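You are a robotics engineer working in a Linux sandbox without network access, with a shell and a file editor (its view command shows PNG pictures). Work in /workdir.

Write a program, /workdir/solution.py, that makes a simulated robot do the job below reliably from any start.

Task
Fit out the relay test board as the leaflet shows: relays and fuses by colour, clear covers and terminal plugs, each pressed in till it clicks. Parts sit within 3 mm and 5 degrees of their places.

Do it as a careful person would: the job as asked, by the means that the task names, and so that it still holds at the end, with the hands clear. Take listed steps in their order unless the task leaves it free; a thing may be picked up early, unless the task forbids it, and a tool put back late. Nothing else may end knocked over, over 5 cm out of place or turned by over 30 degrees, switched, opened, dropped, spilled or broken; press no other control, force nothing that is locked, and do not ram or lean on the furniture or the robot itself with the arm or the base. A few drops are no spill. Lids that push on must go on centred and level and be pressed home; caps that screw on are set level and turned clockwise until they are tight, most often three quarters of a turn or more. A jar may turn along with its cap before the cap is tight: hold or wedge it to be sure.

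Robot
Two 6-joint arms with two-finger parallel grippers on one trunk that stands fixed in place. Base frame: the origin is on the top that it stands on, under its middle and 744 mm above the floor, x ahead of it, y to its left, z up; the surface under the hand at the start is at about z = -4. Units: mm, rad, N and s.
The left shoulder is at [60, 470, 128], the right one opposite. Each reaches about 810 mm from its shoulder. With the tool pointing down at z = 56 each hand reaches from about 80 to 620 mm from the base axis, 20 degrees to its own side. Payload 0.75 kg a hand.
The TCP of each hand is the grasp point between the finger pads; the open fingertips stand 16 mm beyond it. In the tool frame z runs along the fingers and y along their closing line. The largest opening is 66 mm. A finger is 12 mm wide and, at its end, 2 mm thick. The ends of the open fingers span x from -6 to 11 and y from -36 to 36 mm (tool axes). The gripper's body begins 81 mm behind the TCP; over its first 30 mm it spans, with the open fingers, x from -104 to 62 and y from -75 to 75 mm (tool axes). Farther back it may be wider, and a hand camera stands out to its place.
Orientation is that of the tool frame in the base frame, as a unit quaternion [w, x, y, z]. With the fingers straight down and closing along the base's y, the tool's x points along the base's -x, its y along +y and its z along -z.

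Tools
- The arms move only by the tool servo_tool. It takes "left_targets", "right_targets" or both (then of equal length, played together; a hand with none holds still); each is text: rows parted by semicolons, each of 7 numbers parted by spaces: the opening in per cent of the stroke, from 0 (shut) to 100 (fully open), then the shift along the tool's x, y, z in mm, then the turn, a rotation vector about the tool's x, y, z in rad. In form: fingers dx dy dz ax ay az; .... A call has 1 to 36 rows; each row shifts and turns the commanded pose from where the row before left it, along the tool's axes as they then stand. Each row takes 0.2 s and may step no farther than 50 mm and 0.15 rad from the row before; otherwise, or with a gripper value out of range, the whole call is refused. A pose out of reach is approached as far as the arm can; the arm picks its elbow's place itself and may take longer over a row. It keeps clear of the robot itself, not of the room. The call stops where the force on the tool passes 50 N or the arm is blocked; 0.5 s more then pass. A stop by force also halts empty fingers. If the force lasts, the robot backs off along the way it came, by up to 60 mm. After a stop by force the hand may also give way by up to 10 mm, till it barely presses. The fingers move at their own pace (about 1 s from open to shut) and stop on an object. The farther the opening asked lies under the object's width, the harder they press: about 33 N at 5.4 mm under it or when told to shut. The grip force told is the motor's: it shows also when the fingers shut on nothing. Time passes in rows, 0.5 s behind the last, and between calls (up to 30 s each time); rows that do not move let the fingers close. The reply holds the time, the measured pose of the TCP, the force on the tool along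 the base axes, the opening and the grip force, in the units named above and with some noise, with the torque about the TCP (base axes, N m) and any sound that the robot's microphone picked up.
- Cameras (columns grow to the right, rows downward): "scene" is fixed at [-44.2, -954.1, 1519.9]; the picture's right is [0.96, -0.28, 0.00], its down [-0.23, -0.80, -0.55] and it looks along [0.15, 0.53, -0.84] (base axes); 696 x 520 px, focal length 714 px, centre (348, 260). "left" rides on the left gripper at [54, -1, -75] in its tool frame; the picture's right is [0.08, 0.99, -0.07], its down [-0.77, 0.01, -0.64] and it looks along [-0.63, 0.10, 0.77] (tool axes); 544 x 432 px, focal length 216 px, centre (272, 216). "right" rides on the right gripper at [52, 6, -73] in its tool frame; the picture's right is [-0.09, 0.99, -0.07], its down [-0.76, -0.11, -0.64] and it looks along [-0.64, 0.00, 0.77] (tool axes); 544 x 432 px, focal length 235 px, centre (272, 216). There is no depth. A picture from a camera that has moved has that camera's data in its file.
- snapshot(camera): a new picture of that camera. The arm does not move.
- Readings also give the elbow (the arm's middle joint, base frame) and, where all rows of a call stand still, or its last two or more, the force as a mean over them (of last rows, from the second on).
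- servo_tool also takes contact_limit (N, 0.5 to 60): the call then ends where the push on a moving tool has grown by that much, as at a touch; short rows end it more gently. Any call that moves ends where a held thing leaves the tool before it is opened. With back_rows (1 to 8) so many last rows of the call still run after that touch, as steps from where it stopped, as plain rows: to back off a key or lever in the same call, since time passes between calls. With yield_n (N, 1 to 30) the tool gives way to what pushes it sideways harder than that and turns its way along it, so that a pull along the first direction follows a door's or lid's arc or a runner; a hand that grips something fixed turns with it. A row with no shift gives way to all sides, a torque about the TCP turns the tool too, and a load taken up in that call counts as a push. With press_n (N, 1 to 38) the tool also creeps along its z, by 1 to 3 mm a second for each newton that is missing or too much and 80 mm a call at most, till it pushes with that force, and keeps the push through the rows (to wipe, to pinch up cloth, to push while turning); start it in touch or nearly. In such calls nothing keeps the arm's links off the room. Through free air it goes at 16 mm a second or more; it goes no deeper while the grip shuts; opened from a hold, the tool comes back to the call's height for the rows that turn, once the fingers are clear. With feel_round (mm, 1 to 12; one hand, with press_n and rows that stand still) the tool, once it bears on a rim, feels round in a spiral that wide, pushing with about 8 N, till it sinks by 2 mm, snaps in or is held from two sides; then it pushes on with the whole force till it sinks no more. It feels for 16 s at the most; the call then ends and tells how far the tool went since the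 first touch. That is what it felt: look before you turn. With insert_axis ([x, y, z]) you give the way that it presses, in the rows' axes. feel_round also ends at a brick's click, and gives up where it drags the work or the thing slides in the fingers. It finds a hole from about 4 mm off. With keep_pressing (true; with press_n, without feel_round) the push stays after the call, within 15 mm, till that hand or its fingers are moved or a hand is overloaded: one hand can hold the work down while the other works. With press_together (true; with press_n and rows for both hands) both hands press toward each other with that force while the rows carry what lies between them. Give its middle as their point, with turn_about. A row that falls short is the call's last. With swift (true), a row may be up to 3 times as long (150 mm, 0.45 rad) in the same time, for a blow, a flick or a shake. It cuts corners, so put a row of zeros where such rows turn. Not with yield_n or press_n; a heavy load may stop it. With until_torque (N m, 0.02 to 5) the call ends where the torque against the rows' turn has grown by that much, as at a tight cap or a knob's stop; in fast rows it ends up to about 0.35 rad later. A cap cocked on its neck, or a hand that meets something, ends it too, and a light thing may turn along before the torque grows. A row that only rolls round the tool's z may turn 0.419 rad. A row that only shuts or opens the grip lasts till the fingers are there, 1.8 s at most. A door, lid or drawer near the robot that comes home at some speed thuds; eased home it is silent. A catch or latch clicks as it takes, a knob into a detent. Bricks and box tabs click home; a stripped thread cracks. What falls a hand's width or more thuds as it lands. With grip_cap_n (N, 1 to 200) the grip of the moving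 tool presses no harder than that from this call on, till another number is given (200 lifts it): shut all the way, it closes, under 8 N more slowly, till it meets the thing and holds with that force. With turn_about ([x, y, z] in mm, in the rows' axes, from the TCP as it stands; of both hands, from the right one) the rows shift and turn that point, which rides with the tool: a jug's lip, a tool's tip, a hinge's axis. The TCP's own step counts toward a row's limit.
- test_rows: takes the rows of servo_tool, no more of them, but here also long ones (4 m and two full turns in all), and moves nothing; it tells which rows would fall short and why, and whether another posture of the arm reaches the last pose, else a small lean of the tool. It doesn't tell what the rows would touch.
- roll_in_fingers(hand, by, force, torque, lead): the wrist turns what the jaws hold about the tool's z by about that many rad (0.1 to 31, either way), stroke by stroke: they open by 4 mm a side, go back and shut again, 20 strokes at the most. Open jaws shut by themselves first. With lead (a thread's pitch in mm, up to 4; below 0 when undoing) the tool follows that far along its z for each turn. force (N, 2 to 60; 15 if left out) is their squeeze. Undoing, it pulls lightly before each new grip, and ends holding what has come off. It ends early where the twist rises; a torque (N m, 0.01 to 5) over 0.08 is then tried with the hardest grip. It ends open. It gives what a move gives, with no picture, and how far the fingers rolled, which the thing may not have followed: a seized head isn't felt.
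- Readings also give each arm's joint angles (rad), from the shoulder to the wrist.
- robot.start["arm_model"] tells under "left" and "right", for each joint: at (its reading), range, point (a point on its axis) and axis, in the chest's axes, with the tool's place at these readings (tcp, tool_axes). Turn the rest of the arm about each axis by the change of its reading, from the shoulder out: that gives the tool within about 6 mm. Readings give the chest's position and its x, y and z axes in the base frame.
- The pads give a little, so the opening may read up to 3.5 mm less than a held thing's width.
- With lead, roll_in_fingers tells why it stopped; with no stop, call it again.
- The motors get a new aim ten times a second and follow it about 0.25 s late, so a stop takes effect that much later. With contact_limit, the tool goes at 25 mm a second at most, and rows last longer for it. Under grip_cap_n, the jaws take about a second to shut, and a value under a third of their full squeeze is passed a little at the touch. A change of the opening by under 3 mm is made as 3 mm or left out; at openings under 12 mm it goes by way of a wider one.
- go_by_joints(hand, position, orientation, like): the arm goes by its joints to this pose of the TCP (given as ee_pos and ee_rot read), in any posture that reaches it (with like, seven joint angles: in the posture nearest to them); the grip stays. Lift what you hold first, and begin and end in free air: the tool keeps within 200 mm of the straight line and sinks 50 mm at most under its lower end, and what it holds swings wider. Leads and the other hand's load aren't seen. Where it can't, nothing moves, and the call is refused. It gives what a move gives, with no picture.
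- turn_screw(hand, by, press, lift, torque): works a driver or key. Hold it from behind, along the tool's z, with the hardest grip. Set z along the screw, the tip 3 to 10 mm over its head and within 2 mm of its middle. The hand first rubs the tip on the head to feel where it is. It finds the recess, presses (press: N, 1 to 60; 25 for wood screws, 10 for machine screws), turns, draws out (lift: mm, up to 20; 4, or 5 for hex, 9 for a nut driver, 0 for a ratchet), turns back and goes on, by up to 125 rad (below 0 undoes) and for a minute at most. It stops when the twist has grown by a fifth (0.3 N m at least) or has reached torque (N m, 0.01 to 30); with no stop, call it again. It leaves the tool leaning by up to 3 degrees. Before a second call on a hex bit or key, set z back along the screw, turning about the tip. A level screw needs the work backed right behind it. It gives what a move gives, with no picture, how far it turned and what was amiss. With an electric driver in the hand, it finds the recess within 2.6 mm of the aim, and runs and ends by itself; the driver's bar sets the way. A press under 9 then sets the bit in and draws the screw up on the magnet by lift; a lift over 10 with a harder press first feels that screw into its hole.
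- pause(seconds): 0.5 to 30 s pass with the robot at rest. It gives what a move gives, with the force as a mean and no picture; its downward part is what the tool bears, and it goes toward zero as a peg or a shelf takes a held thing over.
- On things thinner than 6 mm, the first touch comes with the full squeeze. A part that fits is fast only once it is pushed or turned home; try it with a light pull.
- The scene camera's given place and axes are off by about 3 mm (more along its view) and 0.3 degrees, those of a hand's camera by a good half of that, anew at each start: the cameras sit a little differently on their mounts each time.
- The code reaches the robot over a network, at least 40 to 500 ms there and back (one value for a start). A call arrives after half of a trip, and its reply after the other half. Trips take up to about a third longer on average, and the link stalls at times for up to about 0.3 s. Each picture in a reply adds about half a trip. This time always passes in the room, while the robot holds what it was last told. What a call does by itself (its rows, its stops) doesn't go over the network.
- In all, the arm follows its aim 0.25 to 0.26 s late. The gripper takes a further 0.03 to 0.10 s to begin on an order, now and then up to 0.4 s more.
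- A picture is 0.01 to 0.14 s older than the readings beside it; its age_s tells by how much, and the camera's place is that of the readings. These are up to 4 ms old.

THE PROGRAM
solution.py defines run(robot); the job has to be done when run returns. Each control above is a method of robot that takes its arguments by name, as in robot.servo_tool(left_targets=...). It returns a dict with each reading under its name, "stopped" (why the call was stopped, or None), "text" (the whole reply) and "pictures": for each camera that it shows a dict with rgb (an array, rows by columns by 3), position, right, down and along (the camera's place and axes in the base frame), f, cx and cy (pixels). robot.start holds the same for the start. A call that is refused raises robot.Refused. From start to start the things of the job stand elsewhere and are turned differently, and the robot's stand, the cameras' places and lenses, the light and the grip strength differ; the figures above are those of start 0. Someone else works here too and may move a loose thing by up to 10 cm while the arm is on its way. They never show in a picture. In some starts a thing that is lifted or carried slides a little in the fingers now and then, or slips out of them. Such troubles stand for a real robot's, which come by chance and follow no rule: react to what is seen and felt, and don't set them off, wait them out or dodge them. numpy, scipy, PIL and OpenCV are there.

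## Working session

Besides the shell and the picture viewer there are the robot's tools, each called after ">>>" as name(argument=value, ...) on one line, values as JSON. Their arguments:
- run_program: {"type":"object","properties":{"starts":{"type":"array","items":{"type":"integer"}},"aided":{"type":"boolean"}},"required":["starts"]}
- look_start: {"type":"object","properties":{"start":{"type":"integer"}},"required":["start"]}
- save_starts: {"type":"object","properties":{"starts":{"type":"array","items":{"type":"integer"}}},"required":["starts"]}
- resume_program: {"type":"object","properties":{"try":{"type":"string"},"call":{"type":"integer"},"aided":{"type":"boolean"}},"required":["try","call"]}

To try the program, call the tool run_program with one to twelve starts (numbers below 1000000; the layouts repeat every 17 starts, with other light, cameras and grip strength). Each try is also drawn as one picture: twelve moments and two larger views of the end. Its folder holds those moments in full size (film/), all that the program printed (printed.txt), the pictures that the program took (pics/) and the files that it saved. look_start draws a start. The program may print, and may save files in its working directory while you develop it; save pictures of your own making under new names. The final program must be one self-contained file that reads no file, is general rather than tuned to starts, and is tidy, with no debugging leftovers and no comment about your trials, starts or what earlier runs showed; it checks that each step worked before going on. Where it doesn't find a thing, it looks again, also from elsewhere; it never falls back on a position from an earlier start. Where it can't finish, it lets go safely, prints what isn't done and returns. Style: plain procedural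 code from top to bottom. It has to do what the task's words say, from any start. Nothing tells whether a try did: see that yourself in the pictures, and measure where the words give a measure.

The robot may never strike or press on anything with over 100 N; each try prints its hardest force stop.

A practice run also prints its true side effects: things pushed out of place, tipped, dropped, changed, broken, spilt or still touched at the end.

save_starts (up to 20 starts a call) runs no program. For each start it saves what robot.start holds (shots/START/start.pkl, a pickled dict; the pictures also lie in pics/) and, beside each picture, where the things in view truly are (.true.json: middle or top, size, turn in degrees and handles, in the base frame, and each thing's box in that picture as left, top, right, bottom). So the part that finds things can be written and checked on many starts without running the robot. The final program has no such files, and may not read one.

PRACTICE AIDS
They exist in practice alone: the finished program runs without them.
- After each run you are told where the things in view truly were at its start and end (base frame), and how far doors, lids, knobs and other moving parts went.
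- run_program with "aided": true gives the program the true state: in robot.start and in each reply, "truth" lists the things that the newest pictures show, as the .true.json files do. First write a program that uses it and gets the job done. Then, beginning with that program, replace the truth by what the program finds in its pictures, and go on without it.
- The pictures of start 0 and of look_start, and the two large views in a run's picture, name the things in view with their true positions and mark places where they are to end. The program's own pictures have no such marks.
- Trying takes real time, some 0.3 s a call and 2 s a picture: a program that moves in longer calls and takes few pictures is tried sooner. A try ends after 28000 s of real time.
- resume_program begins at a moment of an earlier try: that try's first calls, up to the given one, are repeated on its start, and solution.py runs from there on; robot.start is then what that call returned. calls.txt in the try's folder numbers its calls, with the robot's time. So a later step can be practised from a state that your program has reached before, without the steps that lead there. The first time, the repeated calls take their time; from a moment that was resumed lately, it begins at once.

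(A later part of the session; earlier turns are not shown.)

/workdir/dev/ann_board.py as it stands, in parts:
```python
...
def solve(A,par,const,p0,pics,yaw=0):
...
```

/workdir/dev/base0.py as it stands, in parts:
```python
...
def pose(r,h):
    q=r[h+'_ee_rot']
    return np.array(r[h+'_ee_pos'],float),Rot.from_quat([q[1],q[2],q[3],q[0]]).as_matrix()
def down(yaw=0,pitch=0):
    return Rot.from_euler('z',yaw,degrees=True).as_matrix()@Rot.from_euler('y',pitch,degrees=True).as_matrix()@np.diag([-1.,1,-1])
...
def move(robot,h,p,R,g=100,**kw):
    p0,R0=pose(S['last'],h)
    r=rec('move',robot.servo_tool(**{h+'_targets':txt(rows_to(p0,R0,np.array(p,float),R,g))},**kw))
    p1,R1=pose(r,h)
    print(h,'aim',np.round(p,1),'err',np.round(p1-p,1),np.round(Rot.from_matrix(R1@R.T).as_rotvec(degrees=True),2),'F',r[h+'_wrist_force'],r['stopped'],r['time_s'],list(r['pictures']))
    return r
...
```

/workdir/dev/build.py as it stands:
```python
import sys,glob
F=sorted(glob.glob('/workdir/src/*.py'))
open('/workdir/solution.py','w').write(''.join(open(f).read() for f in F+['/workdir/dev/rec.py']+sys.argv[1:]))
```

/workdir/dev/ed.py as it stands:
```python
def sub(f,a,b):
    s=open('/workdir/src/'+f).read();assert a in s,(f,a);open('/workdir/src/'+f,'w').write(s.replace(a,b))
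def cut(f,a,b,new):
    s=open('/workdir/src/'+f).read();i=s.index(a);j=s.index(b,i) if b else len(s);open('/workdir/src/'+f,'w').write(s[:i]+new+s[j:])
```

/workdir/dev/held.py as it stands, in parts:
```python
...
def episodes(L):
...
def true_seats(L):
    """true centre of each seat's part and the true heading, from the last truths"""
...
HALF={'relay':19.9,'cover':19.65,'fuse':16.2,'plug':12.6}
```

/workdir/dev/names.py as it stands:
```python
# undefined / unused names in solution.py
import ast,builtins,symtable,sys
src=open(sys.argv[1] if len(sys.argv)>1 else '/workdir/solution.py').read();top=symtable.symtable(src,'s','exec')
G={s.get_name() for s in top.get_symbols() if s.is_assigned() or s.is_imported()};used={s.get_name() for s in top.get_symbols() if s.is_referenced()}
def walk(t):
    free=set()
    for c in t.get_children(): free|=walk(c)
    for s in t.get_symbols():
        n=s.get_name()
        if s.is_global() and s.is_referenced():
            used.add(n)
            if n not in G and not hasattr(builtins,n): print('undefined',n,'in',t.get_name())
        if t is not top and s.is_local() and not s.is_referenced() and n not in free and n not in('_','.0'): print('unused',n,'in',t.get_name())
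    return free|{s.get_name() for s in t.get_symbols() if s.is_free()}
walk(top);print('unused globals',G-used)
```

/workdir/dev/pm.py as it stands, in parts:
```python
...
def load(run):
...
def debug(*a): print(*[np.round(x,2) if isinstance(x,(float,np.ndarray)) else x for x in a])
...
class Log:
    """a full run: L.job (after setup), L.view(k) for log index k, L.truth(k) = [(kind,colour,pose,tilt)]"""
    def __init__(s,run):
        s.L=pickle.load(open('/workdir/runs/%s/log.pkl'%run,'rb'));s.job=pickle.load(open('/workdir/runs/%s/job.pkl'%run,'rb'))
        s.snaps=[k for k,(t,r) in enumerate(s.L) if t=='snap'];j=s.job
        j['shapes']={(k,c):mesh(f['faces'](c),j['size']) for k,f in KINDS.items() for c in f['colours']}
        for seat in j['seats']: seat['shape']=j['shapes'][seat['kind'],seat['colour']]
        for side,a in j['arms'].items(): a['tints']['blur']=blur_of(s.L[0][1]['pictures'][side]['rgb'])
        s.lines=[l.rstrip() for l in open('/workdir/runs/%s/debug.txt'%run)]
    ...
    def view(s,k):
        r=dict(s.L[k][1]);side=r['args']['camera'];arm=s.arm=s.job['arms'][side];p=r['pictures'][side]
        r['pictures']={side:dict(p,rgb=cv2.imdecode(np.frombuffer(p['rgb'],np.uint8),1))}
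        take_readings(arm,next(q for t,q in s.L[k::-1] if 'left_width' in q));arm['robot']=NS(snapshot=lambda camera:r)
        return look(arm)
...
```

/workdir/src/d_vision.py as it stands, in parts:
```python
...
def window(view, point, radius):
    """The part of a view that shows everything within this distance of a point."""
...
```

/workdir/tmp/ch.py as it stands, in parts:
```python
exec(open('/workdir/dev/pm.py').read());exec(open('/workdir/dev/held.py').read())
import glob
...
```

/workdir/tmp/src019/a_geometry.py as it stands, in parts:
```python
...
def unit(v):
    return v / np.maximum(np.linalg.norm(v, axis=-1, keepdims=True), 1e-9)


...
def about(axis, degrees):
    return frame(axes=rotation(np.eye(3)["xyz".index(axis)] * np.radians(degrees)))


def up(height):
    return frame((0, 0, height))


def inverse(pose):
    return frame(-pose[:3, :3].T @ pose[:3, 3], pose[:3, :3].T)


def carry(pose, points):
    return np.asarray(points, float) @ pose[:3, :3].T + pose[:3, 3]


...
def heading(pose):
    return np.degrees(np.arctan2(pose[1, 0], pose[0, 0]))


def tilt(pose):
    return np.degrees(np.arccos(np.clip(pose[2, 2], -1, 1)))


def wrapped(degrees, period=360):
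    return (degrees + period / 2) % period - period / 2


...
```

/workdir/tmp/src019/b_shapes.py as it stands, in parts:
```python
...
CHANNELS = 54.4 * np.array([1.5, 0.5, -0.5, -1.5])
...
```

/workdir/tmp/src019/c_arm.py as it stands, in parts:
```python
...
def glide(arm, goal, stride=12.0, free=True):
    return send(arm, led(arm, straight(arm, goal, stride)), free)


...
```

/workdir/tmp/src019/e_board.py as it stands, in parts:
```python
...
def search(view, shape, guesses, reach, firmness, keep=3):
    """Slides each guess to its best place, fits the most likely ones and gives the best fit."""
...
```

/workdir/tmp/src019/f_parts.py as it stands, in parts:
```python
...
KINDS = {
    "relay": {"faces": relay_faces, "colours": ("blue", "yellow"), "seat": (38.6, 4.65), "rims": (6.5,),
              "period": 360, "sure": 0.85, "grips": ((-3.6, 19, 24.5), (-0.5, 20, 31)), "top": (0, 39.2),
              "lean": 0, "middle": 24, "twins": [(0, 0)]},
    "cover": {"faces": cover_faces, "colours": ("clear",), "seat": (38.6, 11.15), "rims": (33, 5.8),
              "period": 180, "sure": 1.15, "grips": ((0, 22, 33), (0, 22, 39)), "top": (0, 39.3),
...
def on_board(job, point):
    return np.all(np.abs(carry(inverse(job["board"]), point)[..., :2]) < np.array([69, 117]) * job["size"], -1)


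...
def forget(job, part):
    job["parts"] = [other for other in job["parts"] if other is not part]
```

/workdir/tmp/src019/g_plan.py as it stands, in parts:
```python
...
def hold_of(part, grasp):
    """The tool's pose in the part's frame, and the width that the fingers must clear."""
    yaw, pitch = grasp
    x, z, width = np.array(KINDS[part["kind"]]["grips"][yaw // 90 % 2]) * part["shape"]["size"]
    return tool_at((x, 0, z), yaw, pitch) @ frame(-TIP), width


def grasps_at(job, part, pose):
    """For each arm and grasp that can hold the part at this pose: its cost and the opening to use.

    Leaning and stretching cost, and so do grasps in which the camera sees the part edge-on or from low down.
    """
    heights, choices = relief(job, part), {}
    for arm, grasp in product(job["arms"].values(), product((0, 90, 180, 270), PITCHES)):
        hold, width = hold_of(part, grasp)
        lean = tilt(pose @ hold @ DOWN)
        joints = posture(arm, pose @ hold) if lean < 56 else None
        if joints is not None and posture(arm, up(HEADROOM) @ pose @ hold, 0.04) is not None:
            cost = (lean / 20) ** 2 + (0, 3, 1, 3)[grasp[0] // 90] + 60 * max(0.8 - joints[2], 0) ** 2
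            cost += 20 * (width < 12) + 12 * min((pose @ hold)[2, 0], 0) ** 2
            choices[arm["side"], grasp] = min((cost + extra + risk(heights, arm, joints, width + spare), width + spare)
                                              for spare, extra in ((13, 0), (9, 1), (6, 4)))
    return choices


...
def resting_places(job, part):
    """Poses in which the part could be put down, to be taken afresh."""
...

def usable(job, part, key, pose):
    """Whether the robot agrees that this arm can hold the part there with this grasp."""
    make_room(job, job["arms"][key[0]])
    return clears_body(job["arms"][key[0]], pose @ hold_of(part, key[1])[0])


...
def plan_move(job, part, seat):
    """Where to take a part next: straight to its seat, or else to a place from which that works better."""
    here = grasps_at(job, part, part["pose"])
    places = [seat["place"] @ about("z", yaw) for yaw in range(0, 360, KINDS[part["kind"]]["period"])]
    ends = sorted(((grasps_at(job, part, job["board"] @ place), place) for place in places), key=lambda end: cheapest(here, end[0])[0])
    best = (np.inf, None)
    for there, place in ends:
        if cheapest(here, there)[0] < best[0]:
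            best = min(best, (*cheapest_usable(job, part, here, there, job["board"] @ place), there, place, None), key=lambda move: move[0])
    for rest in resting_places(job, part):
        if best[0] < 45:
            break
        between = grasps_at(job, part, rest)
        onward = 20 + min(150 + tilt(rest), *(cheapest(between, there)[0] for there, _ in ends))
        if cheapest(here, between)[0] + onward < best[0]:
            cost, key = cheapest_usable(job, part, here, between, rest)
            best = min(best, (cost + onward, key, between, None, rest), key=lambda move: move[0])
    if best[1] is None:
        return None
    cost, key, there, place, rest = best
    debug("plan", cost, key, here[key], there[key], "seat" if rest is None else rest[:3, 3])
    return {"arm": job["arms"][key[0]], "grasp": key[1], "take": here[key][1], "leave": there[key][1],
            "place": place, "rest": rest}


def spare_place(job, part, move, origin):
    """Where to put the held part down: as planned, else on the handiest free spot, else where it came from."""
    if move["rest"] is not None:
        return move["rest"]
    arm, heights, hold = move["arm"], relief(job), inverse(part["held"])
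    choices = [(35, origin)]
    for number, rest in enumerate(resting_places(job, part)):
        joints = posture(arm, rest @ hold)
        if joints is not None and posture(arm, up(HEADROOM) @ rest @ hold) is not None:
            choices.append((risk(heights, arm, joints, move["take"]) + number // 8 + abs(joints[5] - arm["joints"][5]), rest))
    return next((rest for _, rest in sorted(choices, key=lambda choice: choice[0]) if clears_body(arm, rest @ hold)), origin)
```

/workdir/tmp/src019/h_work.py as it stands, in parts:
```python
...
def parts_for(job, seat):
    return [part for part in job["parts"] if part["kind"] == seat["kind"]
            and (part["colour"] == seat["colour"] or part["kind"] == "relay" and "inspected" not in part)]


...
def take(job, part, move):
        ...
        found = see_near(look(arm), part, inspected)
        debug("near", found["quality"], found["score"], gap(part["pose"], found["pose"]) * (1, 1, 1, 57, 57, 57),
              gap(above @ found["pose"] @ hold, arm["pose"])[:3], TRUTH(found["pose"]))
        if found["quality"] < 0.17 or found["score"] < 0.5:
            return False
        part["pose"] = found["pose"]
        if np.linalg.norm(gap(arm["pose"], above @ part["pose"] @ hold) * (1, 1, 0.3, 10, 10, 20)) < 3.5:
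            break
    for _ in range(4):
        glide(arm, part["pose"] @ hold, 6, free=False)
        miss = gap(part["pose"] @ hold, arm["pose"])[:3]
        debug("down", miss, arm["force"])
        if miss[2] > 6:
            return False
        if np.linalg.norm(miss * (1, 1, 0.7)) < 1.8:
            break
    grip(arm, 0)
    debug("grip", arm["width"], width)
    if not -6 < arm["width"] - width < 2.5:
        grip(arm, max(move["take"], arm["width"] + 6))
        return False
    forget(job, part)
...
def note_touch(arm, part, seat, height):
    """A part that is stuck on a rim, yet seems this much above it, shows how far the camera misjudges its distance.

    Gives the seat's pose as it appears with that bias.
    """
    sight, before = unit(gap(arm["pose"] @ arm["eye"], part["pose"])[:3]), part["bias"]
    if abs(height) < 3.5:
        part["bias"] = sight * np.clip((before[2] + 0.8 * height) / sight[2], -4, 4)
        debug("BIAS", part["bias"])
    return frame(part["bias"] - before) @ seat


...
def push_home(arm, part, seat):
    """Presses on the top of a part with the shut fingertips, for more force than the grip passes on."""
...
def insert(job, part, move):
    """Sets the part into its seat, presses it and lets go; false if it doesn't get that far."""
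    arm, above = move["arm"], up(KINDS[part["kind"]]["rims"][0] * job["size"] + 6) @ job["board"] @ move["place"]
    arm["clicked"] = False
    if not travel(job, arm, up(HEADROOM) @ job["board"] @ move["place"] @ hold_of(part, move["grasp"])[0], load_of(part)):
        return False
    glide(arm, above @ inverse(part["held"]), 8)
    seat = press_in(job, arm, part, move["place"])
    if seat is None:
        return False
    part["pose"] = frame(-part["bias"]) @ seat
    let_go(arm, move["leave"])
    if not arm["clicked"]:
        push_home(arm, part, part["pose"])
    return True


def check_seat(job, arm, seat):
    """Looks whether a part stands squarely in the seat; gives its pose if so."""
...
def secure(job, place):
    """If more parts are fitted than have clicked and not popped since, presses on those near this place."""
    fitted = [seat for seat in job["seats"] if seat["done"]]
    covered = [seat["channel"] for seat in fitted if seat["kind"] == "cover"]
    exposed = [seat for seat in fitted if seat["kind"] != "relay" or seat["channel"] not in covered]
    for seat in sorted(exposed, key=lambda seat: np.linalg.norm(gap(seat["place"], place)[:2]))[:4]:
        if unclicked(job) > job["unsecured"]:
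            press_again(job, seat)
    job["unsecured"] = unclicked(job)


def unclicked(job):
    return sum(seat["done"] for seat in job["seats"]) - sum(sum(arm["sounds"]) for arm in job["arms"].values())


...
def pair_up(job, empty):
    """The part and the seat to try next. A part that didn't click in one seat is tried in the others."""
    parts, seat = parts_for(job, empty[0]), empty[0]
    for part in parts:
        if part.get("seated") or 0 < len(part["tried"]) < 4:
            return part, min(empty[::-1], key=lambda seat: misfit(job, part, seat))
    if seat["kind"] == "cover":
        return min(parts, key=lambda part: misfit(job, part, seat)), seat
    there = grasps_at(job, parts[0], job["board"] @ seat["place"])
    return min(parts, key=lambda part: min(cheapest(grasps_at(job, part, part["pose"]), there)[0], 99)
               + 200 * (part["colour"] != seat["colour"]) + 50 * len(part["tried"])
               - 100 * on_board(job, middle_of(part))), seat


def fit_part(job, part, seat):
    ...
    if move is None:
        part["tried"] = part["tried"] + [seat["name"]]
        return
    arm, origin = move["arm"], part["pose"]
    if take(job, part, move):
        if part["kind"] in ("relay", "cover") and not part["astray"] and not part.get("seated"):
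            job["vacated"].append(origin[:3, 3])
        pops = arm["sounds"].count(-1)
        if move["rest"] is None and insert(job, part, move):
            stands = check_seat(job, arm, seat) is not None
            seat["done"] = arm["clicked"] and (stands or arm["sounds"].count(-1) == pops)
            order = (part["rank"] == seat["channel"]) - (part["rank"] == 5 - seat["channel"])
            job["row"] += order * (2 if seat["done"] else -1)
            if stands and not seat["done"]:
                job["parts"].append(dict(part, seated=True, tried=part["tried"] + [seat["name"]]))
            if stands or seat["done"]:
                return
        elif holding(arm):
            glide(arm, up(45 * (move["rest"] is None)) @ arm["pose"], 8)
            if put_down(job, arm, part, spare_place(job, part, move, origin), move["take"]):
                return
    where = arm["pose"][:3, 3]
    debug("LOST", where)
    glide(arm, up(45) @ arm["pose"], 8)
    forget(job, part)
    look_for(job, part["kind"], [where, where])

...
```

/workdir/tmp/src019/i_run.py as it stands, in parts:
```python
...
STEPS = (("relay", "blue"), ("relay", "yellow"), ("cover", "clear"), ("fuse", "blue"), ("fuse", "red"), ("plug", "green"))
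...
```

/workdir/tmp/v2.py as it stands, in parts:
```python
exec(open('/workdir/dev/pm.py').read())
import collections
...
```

```bash
cd /workdir && cat > tmp/s3.py <<'E'
import re,glob,numpy as np,pickle,sys
rows=[]
for d in sorted(glob.glob('/workdir/runs/'+sys.argv[1]+'_start*')):
    L=pickle.load(open(d+'/log.pkl','rb'));e=None
    def elbow(k,side): return next(q for t,q in L[k::-1] if 'left_width' in q)[side+'_joint angles'][3]
    for l in open(d+'/debug.txt'):
        w=l.split();k=int(w[0])
        if w[1]=='===': kind=w[4];ch=w[5];e=None;astray=False
        if w[1]=='inspect' and e is None: astray=w[2]=='True'
        if w[1]=='plan' and 'seat' in l:
            m=re.search(r"\('(\w+)', (\(.*?\))\)",l);e=dict(run=d[15:].replace('_start',':'),k=k,kind=kind,ch=ch,side=m[1],grasp=eval(m[2]),cost=float(w[2]),g=0,d=0,snap=0,el=None,el0=None,astray=astray,drop=0,lost=0);rows.append(e)
        if e is None: continue
        if w[1]=='gauge': e['g']+=1;e['el']=e['el'] or elbow(k,e['side'])
        if w[1]=='down': e['d']+=1;e['el0']=elbow(k,e['side'])
        if w[1]=='DROP': e['drop']=1
        if w[1]=='LOST': e['lost']=1
        if w[1]=='!' and 'snap' in l: e['snap']=1
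pickle.dump(rows,open('/workdir/tmp/rows.pkl','wb'))
E
python tmp/s3.py '01[6-9]'; cat > tmp/s4.py <<'E'
import pickle,numpy as np
R=[r for r in pickle.load(open('/workdir/tmp/rows.pkl','rb')) if not r['drop']]
for kind in ('relay','cover','fuse','plug'):
    for lo,hi in ((0,.5),(.5,.6),(.6,.7),(.7,.8),(.8,1),(1,9)):
        S=[r for r in R if r['kind']==kind and r['el'] and lo<=r['el']<hi and not r['astray'] and r['grasp'][0] in ((0,180) if kind=='fuse' else (0,90,180,270))]
        if S: print(kind,lo,hi,len(S),'gauges %.1f'%np.mean([r['g'] for r in S]),'snap',sum(r['snap'] for r in S),[ '%s@%d%s g%d'%(r['run'],r['k'],str(r['grasp']).replace(' ',''),r['g']) for r in S if r['g']>8 or not r['snap'] and kind!='cover'])
print('fuse by pitch')
for p in (-45,-32,-22,-12,0,12,22,32,45):
    S=[r for r in R if r['kind']=='fuse' and r['el'] and r['grasp'] in((0,p),(180,p))]
    print(p,' '.join('%d%s(%.1f)'%(r['g'],'' if r['snap'] else 'X',r['el']) for r in S) if p else [r['g'] for r in S])
print('take');
for lo,hi in ((0,.5),(.5,.6),(.6,.7),(.7,.8),(.8,1),(1,9)):
    S=[r for r in R if r['el0'] and lo<=r['el0']<hi and not r['astray']]
    if S: print(lo,hi,len(S),np.mean([r['d'] for r in S]),[(r['run'],r['k']) for r in S if not r['g']])
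E
python tmp/s4.py
```

```text
relay 0.6 0.7 13 gauges 2.4 snap 13 []
relay 0.7 0.8 11 gauges 2.3 snap 11 []
relay 0.8 1 29 gauges 2.4 snap 29 []
relay 1 9 79 gauges 2.8 snap 73 ['18:20@160(180,0) g6', '19:19@82(0,0) g16', '19:20@141(180,0) g3', '19:29@361(0,0) g6', '19:29@463(0,0) g7', '19:29@759(0,0) g13']
cover 0 0.5 1 gauges 4.0 snap 1 []
cover 0.5 0.6 11 gauges 3.8 snap 9 []
cover 0.6 0.7 9 gauges 3.6 snap 8 []
cover 0.7 0.8 14 gauges 3.4 snap 13 []
cover 0.8 1 19 gauges 3.3 snap 18 []
cover 1 9 78 gauges 3.2 snap 77 []
fuse 0.5 0.6 6 gauges 6.7 snap 4 ['16:7@328(0,45) g13', '19:41@431(0,45) g13']
fuse 0.6 0.7 7 gauges 6.9 snap 7 ['16:12@290(0,32) g12', '19:29@1019(0,32) g18']
fuse 0.7 0.8 8 gauges 2.9 snap 8 []
fuse 0.8 1 15 gauges 3.0 snap 15 ['16:8@362(0,12) g11']
fuse 1 9 79 gauges 2.9 snap 76 ['16:3@302(0,45) g6', '16:3@343(0,0) g6', '18:19@279(0,22) g12', '18:3@368(0,0) g12', '19:30@435(0,0) g9']
plug 0.5 0.6 1 gauges 3.0 snap 1 []
plug 0.6 0.7 2 gauges 3.0 snap 2 []
plug 0.7 0.8 8 gauges 4.2 snap 8 ['19:32@1065(270,-22) g11']
plug 0.8 1 23 gauges 3.6 snap 23 []
plug 1 9 72 gauges 3.3 snap 72 []
fuse by pitch
-45 13X(2.0) 7(2.0) 8X(0.6) 2(2.1) 4(0.6) 4(0.6) 6(2.1) 4(0.6) 3(1.6) 2(1.6) 3(1.7)
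-32 
-22 
-12 2(0.8) 4(1.7) 3(1.2) 2(1.5) 3(1.9) 3(1.9) 3(1.5) 2(1.7) 2(1.6) 3(2.0) 2(1.5) 3(1.7) 3(1.2)
0 [2, 3, 2, 2, 3, 2, 3, 2, 2, 2, 6, 2, 3, 2, 2, 2, 3, 2, 3, 2, 2, 2, 4, 4, 2, 2, 3, 7, 2, 2, 3, 3, 2, 2, 3, 2, 2, 2, 2, 2, 2, 2, 2, 2, 2, 4, 4, 3, 12, 3, 2, 3, 3, 4, 3, 3, 3, 2, 4, 2, 2, 2, 2, 2, 2, 3, 2, 2, 3, 2, 2, 2, 3, 2, 2, 3, 9, 3, 2, 2, 3, 3]
12 4(0.8) 11(0.8) 3(0.6) 3(0.8) 3(0.9)
22 12(1.4) 3(1.4)
32 12(0.7) 4(0.7) 18(0.7)
45 6X(2.2) 13X(0.6) 6(0.6) 4X(2.1) 2(2.2) 2(2.2) 2(0.6) 3(2.2) 2(2.0) 7(2.2) 3(2.0) 13X(2.2) 3(2.2) 2(1.8) 13X(0.6) 4(0.6)
take
0.5 0.6 1 2.0 [('17:11', 60)]
0.6 0.7 5 1.8 []
0.7 0.8 5 2.4 []
0.8 1 15 1.9333333333333333 [('19:28', 110)]
1 9 468 1.0854700854700854 [('17:9', 383), ('18:20', 437), ('19:27', 906)]
```

```bash
cd /workdir && cat > dev/ga.py <<'E'
# ga.py RUN from to : estimated vs true offsets (seat frame) for each gauge
exec(open('/workdir/dev/pm.py').read());exec(open('/workdir/dev/held.py').read())
for spec in sys.argv[1:]:
    run,k0=spec.split('@');run='0'+run.replace(':','_start');L=Log(run);back,x,res=true_seats(L);j=L.job
    e=next(e for e in episodes(L) if e['held']>int(k0));s=next(s for s in j['seats'] if s['name']==e['seat']);S=j['board']@s['place'];print(spec,e['seat'],e['grasp'],'blur',[round(a['tints']['blur'],2) for a in j['arms'].values()])
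    for l in L.lines:
        k=int(l.split()[0]);w=l.split()[1]
        if not e['near'][0]<=k<=e['gauge'][-1]: continue
        if w in('SLID','BIAS'): print('    ',re.sub(' +',' ',l))
        if w!='gauge': continue
        o=np.array(l.split('[')[1].split(']')[0].split(),float)
        t=min((t for t in L.L[k][1]['truth'] if t['name'].split()[-1]==s['kind']),key=lambda t:np.linalg.norm(back(t['centre'])-S[:3,3]))
        c=carry(inverse(S),back(t['centre']))-(0,0,HALF[s['kind']]*j['size']);est=o[:3]+np.cross(o[3:]/57,(0,0,HALF[s['kind']]*j['size']))
        print('  %d foot %.1f %.1f %.1f r%.0f p%.0f y%.0f | mid est %.1f %.1f true %.1f %.1f %.1f t%d y%.0f F%s q%s'%(k,*o,*est[:2],*c,t['tilt'],wrapped(t['yaw']+90-np.degrees(x[3])-heading(S),180),l.split(' F ')[1].split()[0],l.split(' q ')[1].split()[0]))
E
python dev/ga.py 19:29@1019 19:41@431 18:19@279
```

```text
19:29@1019 red fuse 1 (0, 32) blur [0.92, 0.8]
  1033 foot 1.8 1.4 18.4 r-0 p-0 y0 | mid est 1.7 1.5 true -0.8 -2.0 17.5 t2 y0 F3.8 q0.52
     1035 SLID 0.22 0.32 [-2.3 -0.1 -0. -0.2 -3.9 0.1]
  1035 foot 2.8 -1.1 8.6 r-0 p-4 y0 | mid est 1.8 -1.0 true -0.4 1.0 8.6 t2 y-1 F2.5 q0.5
  1038 foot -1.3 -0.2 10.1 r-0 p-0 y-0 | mid est -1.3 -0.1 true 2.5 -0.4 10.5 t6 y-1 F-2.2 q0.47
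  1041 foot -1.6 -2.7 9.8 r-0 p1 y0 | mid est -1.4 -2.6 true 2.9 2.6 9.6 t7 y0 F5.4 q0.45
     1041 BIAS [ 0. 0. -0.4]
     1043 SLID 0.25 0.36 [ 1.3 0. 0.8 0. 3.2 -0. ]
  1043 foot -3.5 0.7 17.1 r-0 p3 y-0 | mid est -2.6 0.8 true 3.3 -1.5 16.5 t6 y-1 F-4.3 q0.43
     1045 SLID 0.2 0.27 [ -5.1 -0. -1.5 0.1 -10.7 0. ]
  1045 foot 4.2 0.1 13.9 r-0 p-10 y-0 | mid est 1.4 0.2 true 1.5 -0.2 14.5 t3 y-1 F-1.7 q0.41
     1047 SLID 0.38 0.46 [ 2.6 -0. 1.3 0.1 5.7 0.1]
  1047 foot -3.3 -0.5 17.6 r-0 p6 y0 | mid est -1.8 -0.4 true 3.4 -0.5 18.5 t13 y-1 F-2.3 q0.46
  1049 foot -0.4 0.7 14.1 r-0 p1 y-0 | mid est -0.2 0.8 true 1.3 -1.2 14.5 t8 y-1 F-1.2 q0.44
  1051 foot -0.2 1.2 14.5 r0 p-0 y0 | mid est -0.3 1.2 true 2.3 -1.4 14.5 t7 y-1 F-0.5 q0.42
  1053 foot -1.2 0.2 9.1 r-0 p2 y-0 | mid est -0.8 0.2 true 2.5 -0.4 9.6 t8 y-1 F5.4 q0.4
  1058 foot -0.9 -0.1 9.3 r0 p2 y-0 | mid est -0.3 -0.1 true 1.5 -0.2 9.6 t9 y-1 F-2.0 q0.38
     1058 BIAS [ 0.2 0. -1.3]
  1060 foot 0.1 -0.3 16.6 r-0 p2 y0 | mid est 0.5 -0.3 true 1.5 -0.2 16.5 t9 y-1 F-6.0 q0.36
  1062 foot 0.4 -2.7 10.2 r-0 p0 y0 | mid est 0.5 -2.6 true 1.9 2.7 9.6 t8 y0 F3.8 q0.34
  1065 foot -1.1 -0.8 11.3 r-1 p2 y0 | mid est -0.6 -0.6 true 1.6 0.7 11.5 t7 y-1 F-0.3 q0.32
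     1068 SLID 0.26 0.34 [ 1. -0. -0.7 -0.1 1.6 0.1]
  1068 foot -0.7 -1.8 11.4 r-1 p0 y-0 | mid est -0.7 -1.6 true 2.7 1.6 9.6 t6 y-1 F6.6 q0.34
     1068 BIAS [ 0. 0. -0.4]
     1070 SLID 0.24 0.3 [ 0.5 0. 0.8 0. 1.4 -0.1]
  1070 foot -1.2 1.0 14.0 r-0 p2 y-0 | mid est -0.8 1.1 true 2.3 -1.4 13.5 t6 y-1 F-1.7 q0.32
     1072 SLID 0.25 0.31 [ 0.3 -0. 0.3 -0. 0.8 0. ]
  1072 foot -1.8 1.7 10.1 r-0 p1 y-0 | mid est -1.4 1.7 true 2.2 -2.3 9.6 t5 y-1 F4.4 q0.31
  1075 foot 1.6 -1.0 8.0 r-0 p0 y0 | mid est 1.6 -1.0 true -0.4 1.0 7.6 t4 y-1 F5.6 q0.29
19:41@431 red fuse 4 (0, 45) blur [1.03, 0.91]
  442 foot -1.3 0.9 15.5 r-0 p-0 y-0 | mid est -1.4 1.0 true 1.1 -0.8 13.9 t0 y-0 F3.1 q0.41
  444 foot -0.1 1.1 10.9 r0 p-2 y0 | mid est -0.7 1.0 true 1.1 -0.8 8.9 t3 y-0 F-0.3 q0.39
  447 foot -4.0 1.7 13.4 r1 p2 y-0 | mid est -3.4 1.5 true 1.1 -1.8 12.9 t5 y-0 F-2.7 q0.37
  449 foot 0.6 2.2 21.4 r1 p0 y0 | mid est 0.7 1.9 true -2.9 -1.8 20.9 t7 y-0 F-3.3 q0.37
  451 foot 3.4 -2.0 14.8 r0 p-4 y0 | mid est 2.3 -2.1 true -2.9 2.2 12.9 t7 y-0 F-3.0 q0.39
  453 foot -4.3 -3.5 11.7 r-1 p5 y-1 | mid est -3.0 -3.1 true 1.1 3.2 9.9 t3 y-0 F6.7 q0.37
  455 foot 4.5 0.5 15.1 r-0 p-5 y0 | mid est 3.2 0.6 true -3.9 -0.8 12.9 t8 y-0 F-0.2 q0.45
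  457 foot -4.2 -0.4 13.8 r-0 p4 y-0 | mid est -3.0 -0.4 true 1.1 0.2 12.9 t3 y-0 F-3.2 q0.43
  459 foot 0.9 1.3 14.6 r0 p0 y-0 | mid est 0.9 1.2 true -2.9 -0.8 12.9 t7 y-0 F-4.7 q0.4
  461 foot 1.1 1.6 11.7 r0 p1 y-0 | mid est 1.3 1.5 true -2.9 -1.8 10.9 t7 y-0 F8.0 q0.42
  464 foot 1.2 2.7 11.6 r0 p0 y-1 | mid est 1.3 2.6 true -2.9 -2.8 10.9 t7 y-0 F5.8 q0.43
  467 foot 0.7 1.9 19.5 r2 p-0 y0 | mid est 0.6 1.5 true -2.9 -1.8 17.9 t8 y1 F2.0 q0.41
  469 foot 0.4 -2.3 11.8 r-0 p-0 y-0 | mid est 0.4 -2.2 true -1.9 2.2 10.9 t8 y-0 F2.5 q0.39
18:19@279 blue fuse 3 (0, 22) blur [0.77, 1.22]
  289 foot 0.2 0.9 17.5 r0 p-0 y0 | mid est 0.1 0.8 true -0.7 -0.7 15.3 t1 y0 F3.4 q0.41
  291 foot -0.2 -0.1 8.7 r-0 p-0 y1 | mid est -0.2 -0.1 true -0.9 0.3 7.3 t1 y1 F5.9 q0.47
  294 foot -0.2 -1.3 9.2 r-0 p0 y-0 | mid est -0.2 -1.2 true -0.0 1.4 8.3 t1 y0 F7.5 q0.45
  297 foot -0.2 -0.7 7.7 r-0 p0 y0 | mid est -0.1 -0.6 true -0.9 0.3 6.3 t1 y0 F10.3 q0.49
  299 foot 1.1 0.5 12.9 r0 p0 y0 | mid est 1.1 0.5 true -1.9 0.1 12.3 t1 y0 F-6.2 q0.47
  301 foot -0.2 1.1 8.5 r0 p0 y0 | mid est -0.1 1.0 true -0.7 -0.7 7.3 t1 y0 F6.4 q0.47
  304 foot -0.0 -0.6 7.7 r-0 p0 y0 | mid est 0.1 -0.5 true -0.9 0.3 6.3 t1 y0 F7.8 q0.46
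  307 foot -0.1 -0.5 7.3 r-0 p0 y-0 | mid est -0.0 -0.4 true -0.9 0.3 6.3 t1 y0 F8.4 q0.44
  309 foot -0.0 0.7 13.5 r-0 p0 y-0 | mid est 0.0 0.8 true -0.7 -0.7 12.3 t1 y0 F-5.5 q0.46
  311 foot 0.0 -0.6 9.0 r-0 p-0 y1 | mid est -0.0 -0.5 true -0.9 0.3 7.3 t1 y0 F6.9 q0.48
  314 foot 0.1 -0.9 8.6 r-0 p0 y-0 | mid est 0.2 -0.9 true -1.0 1.2 7.3 t1 y-1 F6.5 q0.47
  317 foot 0.0 -0.5 6.3 r-0 p-0 y0 | mid est -0.1 -0.4 true 0.1 0.4 5.3 t1 y0 F5.0 q0.45
```

```bash
cd /workdir && rm tmp/ep_016_*
cat > tmp/mk2.py <<'E'
# cache of astray inspections
exec(open('/workdir/dev/pm.py').read())
import glob
out=[]
for d in sorted(glob.glob('/workdir/runs/'+sys.argv[1]+'_start*')):
    run=d[14:]
    if 'inspect True' not in open(d+'/debug.txt').read(): continue
    L=Log(run);kind=None;seen=[]
    for l in L.lines:
        w=l.split();k=int(w[0])
        if w[1]=='===': kind,colour=w[4],w[3]
        if w[1]!='inspect' or w[2]!='True': continue
        i=L.snaps.index(k);V=[L.view(L.snaps[i-1]),L.view(k)]
        A=0;b=0
        for v in V: r=unit(v['pose'][:3,:3]@(0,-0.42,1));P=np.eye(3)-np.outer(r,r);A=A+P;b=b+P@v['pose'][:3,3]
        A=A+np.diag([0,0,.05]);b=b+(0,0,.05*20);p=np.linalg.solve(A,b)
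        T=[t for t in L.L[k][1]['truth'] if t['name'].split()[-1] in KINDS and np.linalg.norm((t['centre']-p)[:2])<24 and t['name'].split()[-1]==kind]
        t=min(T,key=lambda t:np.linalg.norm(t['centre']-p)) if T else None
        key=(kind,tuple(t['centre']),t['tilt']) if t else (kind,tuple((p[:2]/40).round()))
        if seen.count(key)>=2: continue
        seen.append(key);W=[window(v,p,55) for v in V]
        for x in W: x['maps']=x['maps'].astype(np.float16);x['hidden']=x['hidden'].copy()
        done=[any(u['name'].split()[-1]==s['kind'] and u['tilt']<8 and np.linalg.norm((u['centre']-(L.job['board']@s['place'])[:3,3])[:2])<12 and u is not t for u in L.L[k][1]['truth']) for s in L.job['seats']]
        out.append(dict(run=run,k=k,kind=kind,colour=t['name'].split()[0] if t and kind in('relay','fuse') else colour,point=p,truth=t,views=W,done=done))
    print(run,len(seen),end='; ',flush=True)
pickle.dump(out,open('/workdir/tmp/astray%s.pkl'%sys.argv[2],'wb'));print(len(out))
E
python tmp/mk2.py '01[6-9]' 0; ls -la tmp/astray0.pkl; python - <<'E'
import pickle,collections
D=pickle.load(open('/workdir/tmp/astray0.pkl','rb'))
for k in('relay','cover','fuse','plug'): print(k,sorted([d['truth']['tilt'] if d['truth'] else -1 for d in D if d['kind']==k]))
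print([d['truth'] for d in D if d['truth']][40])
E
```

```text
016_start0 5; 016_start16 2; 016_start7 3; 016_start8 2; 017_start11 2; 017_start9 5; 018_start19 2; 018_start21 1; 018_start27 2; 018_start32 7; 019_start19 28; 019_start20 28; 019_start22 4; 019_start25 5; 019_start26 13; 019_start27 44; 019_start28 29; 019_start29 29; 019_start30 6; 019_start32 18; 019_start33 13; 019_start41 7; 255
-rw-r--r-- 1 agent agent 571393709 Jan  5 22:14 tmp/astray0.pkl
relay [-1, -1, -1, -1, -1, -1, -1, -1, -1, -1, -1, -1, -1, -1, -1, 0, 0, 0, 0, 0, 0, 0, 0, 0, 0, 0, 0, 0, 0, 0, 0, 0, 0, 0, 0, 0, 0, 0, 0, 0, 0, 0, 0, 0, 0, 0, 2, 16, 16, 52, 52, 90, 90, 90, 95, 95, 95, 95, 95, 95, 95, 95, 95, 95, 95, 95, 95, 97, 97, 97, 97, 97, 97, 97, 97, 97, 97, 97, 97, 97, 97, 97, 97, 97, 97, 97, 97, 97, 97, 97, 97, 97, 97, 97, 97, 97, 97, 97, 97, 97, 97, 97, 97, 97, 97, 97, 97, 97, 97, 97, 97, 97, 97, 97, 97, 97, 97, 97, 97, 97, 97, 97, 97, 97, 97, 97]
cover [-1, -1, -1, 0, 0, 0, 0, 0, 0, 90, 90, 90, 90, 90, 90, 154, 154, 180, 180, 180, 180, 180, 180, 180, 180, 180, 180]
fuse [-1, -1, -1, -1, -1, -1, -1, -1, 0, 0, 0, 0, 43, 43, 88, 88, 88, 88, 88, 88, 88, 88, 88, 88, 88, 88, 88, 88, 88, 88, 88, 88, 88, 88, 88, 88, 88, 88, 88, 88, 88, 88, 88, 88, 88, 88, 88, 88, 88, 88, 88, 88, 88, 88, 88, 89, 89, 90, 90, 90, 90, 90, 90, 95, 96, 180, 180]
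plug [-1, -1, -1, -1, -1, -1, -1, -1, -1, -1, -1, -1, -1, -1, -1, -1, -1, -1, -1, -1, 0, 0, 0, 4, 4, 4, 4, 4, 4, 4, 4, 90, 90, 90, 90]
{'name': 'terminal plug', 'centre': [162.0, -267.0, 8.0], 'size': [22.0, 16.0, 23.0], 'yaw': -103.0, 'tilt': 90, 'foot_top_z': [0.0, 16.0]}
```

```bash
cd /workdir && cat > tmp/e.py <<'E'
exec(open('/workdir/dev/ed.py').read())
sub('g_plan.py','''    Leaning and stretching cost, and so do grasps in which the camera sees the part edge-on or from low down.
''','''    Leaning and stretching cost, and so does a low camera, or one that can't see how a fuse stands over its holder.
''')
sub('g_plan.py','''60 * max(0.8 - joints[2], 0) ** 2
            cost += 20 * (width < 12) + 12 * min((pose @ hold)[2, 0], 0) ** 2
''','''100 * max(0.8 - joints[2], 0) ** 2
            cost += 12 * min((pose @ hold)[2, 0], 0) ** 2
            if part["kind"] == "fuse" and tilt(pose) < 20 and on_board(job, pose[:3, 3]):
                cost += 45 * (lean > 27) + 70 * (width < 12)
''')
cut('g_plan.py','def usable(','def usable(','''def stopovers(job, part, seat):
    """Where a part may wait for a better grasp. A fuse doesn't stand by itself, but it does in a free holder."""
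    if part["kind"] != "fuse":
        return resting_places(job, part)
    holders = [job["board"] @ other["place"] @ about("z", yaw) for other in job["seats"] for yaw in (0, 180)
               if other["kind"] == "fuse" and other is not seat and not other["done"]]
    return holders + [rest for rest in resting_places(job, part) if tilt(rest) > 45]


''')
sub('g_plan.py','''    for rest in resting_places(job, part):
        if best[0] < 45:''','''    for rest in stopovers(job, part, seat):
        if best[0] < 45 and not (best[4] is not None and on_board(job, rest[:3, 3])):''')
sub('g_plan.py','''            best = min(best, (cost + onward, key, between, None, rest), key=lambda move: move[0])''',
'''            place = inverse(job["board"]) @ rest if on_board(job, rest[:3, 3]) else None
            best = min(best, (cost + onward, key, between, place, rest), key=lambda move: move[0])''')
sub('g_plan.py','''    if move["rest"] is not None:
        return move["rest"]''','''    if move["place"] is None:
        return move["rest"]''')
sub('h_work.py','''    if not arm["clicked"]:
        push_home(arm, part, part["pose"])''','''    if not arm["clicked"] and move["rest"] is None:
        push_home(arm, part, part["pose"])''')
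sub('h_work.py','''        if move["rest"] is None and insert(job, part, move):
            stands = check_seat(job, arm, seat) is not None
            seat["done"] = arm["clicked"] and (stands or arm["sounds"].count(-1) == pops)''','''        if move["place"] is not None and insert(job, part, move):
            stands, final = check_seat(job, arm, dict(seat, place=move["place"])) is not None, move["rest"] is None
            seat["done"] = final and arm["clicked"] and (stands or arm["sounds"].count(-1) == pops)''')
sub('h_work.py','''tried=part["tried"] + [seat["name"]]))''','''tried=part["tried"] + [seat["name"]] * final))''')
sub('h_work.py','''up(45 * (move["rest"] is None))''','''up(45 * (move["place"] is not None))''')
sub('h_work.py','min(empty[::-1], key','min(empty, key')
sub('h_work.py','job["unsecured"] = unclicked(job)','job["unsecured"] = max(unclicked(job), 0)')
sub('h_work.py','''    if abs(height) < 3.5:
''','''    if abs(height) < 3.5 and part["kind"] in ("fuse", "plug"):
''')
sub('h_work.py','''    for _ in range(4):
        glide(arm, part["pose"] @ hold, 6, free=False)''','''    for attempt in range(4):
        glide(arm, part["pose"] @ hold, 6, free=False)''')
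sub('h_work.py','''        if miss[2] > 6:
''','''        if miss[2] > (6 if attempt == 3 else 10):
''')
E
python tmp/e.py && python dev/build.py && python dev/names.py | grep -v unused; cat > tmp/q.py <<'E'
exec(open('/workdir/dev/pm.py').read())
debug=lambda *a:0
usable=lambda *a:True
for run in sys.argv[1:]:
    j=pickle.load(open('/workdir/runs/%s/job.pkl'%run,'rb'));out=[];t=time.time()
    for p in j['parts']: p['rank']=0
    for s in j['seats']: s['channel']=int(s['name'][-1])
    for s in j['seats']: s['done']=s['kind'] in('relay','cover')
    j['parts']=[p for p in j['parts'] if p['kind'] in('fuse','plug')];j['row']=1
    for step in STEPS[3:5]:
        side=sum(p['pose'][1,3] for p in j['parts'] if p['kind']==step[0])
        S=sorted([s for s in j['seats'] if (s['kind'],s['colour'])==step],key=lambda s:s['place'][1,3]*side)
        while S and parts_for(j,S[0]) and len(out)<9:
            p,s=pair_up(j,S);here=grasps_at(j,p,p['pose']);m=plan_move(j,p,s);key=(m['arm']['side'],m['grasp'])
            if m['place'] is None: out.append('TABLE');break
            c=here[key][0]+grasps_at(j,p,j['board']@m['place'])[key][0]
            out.append('%d%s %s%s%s %.0f'%(s['channel'],'' if m['rest'] is None else 'via%d'%(np.abs(CHANNELS*j['size']-m['place'][1,3]).argmin()+1),key[0][0],str(key[1]).replace(' ',''),'B'*int((m['place']@hold_of(p,key[1])[0])[0,0]>0),c))
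            forget(j,p)
            if m['rest'] is None: S.pop(0);s['done']=True
            else: j['parts'].append(dict(p,pose=m['rest'],seated=True))
    print(run[9:],'; '.join(out),'%.0fs'%(time.time()-t),flush=True)
E
python tmp/q.py 019_start{19,20,22,25,26,27,28,29} > tmp/o1.txt & python tmp/q.py 019_start{30,32,33,41} 018_start{17,18,21,23,31} > tmp/o2.txt; wait; cat tmp/o1.txt tmp/o2.txt
```

```text
19 3 r(0,0) 0; 1via2 r(0,0) 0; 1 l(0,0) 0; 2 r(0,0) 0; 4 r(0,0) 0 13s
20 3 r(0,0) 0; 1via4 r(0,0) 0; 1 l(0,0) 0; 2via4 r(0,0) 0; 2 l(0,0) 0; 4 r(0,0) 0 15s
22 3 l(0,0) 0; 4 l(0,12)B 2; 2 l(0,0) 0; 1 l(0,0) 0 10s
25 3 r(0,0) 0; 1 r(0,12)B 1; 2 r(0,0) 0; 4 r(0,0) 0 10s
26 3 r(0,0) 0; 1 r(0,0) 0; 2 r(0,0) 0; 4 r(0,0) 0 9s
27 3 r(0,-12) 2; 1 r(0,0) 0; 2 r(0,0) 0; 4 r(0,0) 0 9s
28 3 r(0,0) 0; 1 r(0,0) 0; 2 r(0,12)B 6; 4 r(0,0) 0 9s
29 3 r(0,0) 0; 1via4 r(0,0) 0; 1 l(0,0) 0; 2 r(0,12)B 1; 4 r(0,0) 0 12s
30 3 r(0,-12) 2; 1 r(0,0) 0; 2 r(0,-12) 2; 4 r(0,-12) 2 9s
32 3via1 l(0,0) 0; 3 r(0,0) 0; 4via1 l(0,0) 0; 4 r(0,0) 0; 2 l(0,0) 0; 1 l(0,0) 0 16s
33 3 r(0,0) 0; 4 r(0,0) 0 5s
41 3 l(0,0)B 0; 4via1 l(0,0) 0; 4 r(0,0) 0; 2 l(0,0) 0; 1 l(0,0) 0 12s
17 3 r(0,0) 0; 1 r(0,0)B 0; 2 r(0,0) 0; 4 r(0,0) 0 9s
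18 3 r(0,0) 0; 1via2 r(0,0) 0; 1 l(0,0) 0; 2 r(0,0) 0; 4 r(0,0) 0 12s
21 3 r(0,0) 0; 1 r(0,0) 0; 2 r(0,0) 0; 4 r(0,0) 0 10s
23 3 r(0,0) 0; 1via2 r(0,12)B 4; 1 l(0,0) 0; 2 r(0,0) 0; 4 r(0,0) 0 11s
31 3 r(0,0) 0; 1 r(0,0) 0; 2 r(0,0) 1; 4 r(0,-12) 2 8s
```

```bash
cd /workdir && cat > tmp/e.py <<'E'
exec(open('/workdir/dev/ed.py').read())
sub('g_plan.py','cost += 45 * (lean > 27) + 70 * (width < 12)','cost += 45 * (lean > 27) + 70 * (width < 12) + ((pose @ hold)[0, 0] > 0)')
E
python tmp/e.py && python dev/build.py
```

```text
(no output)
```

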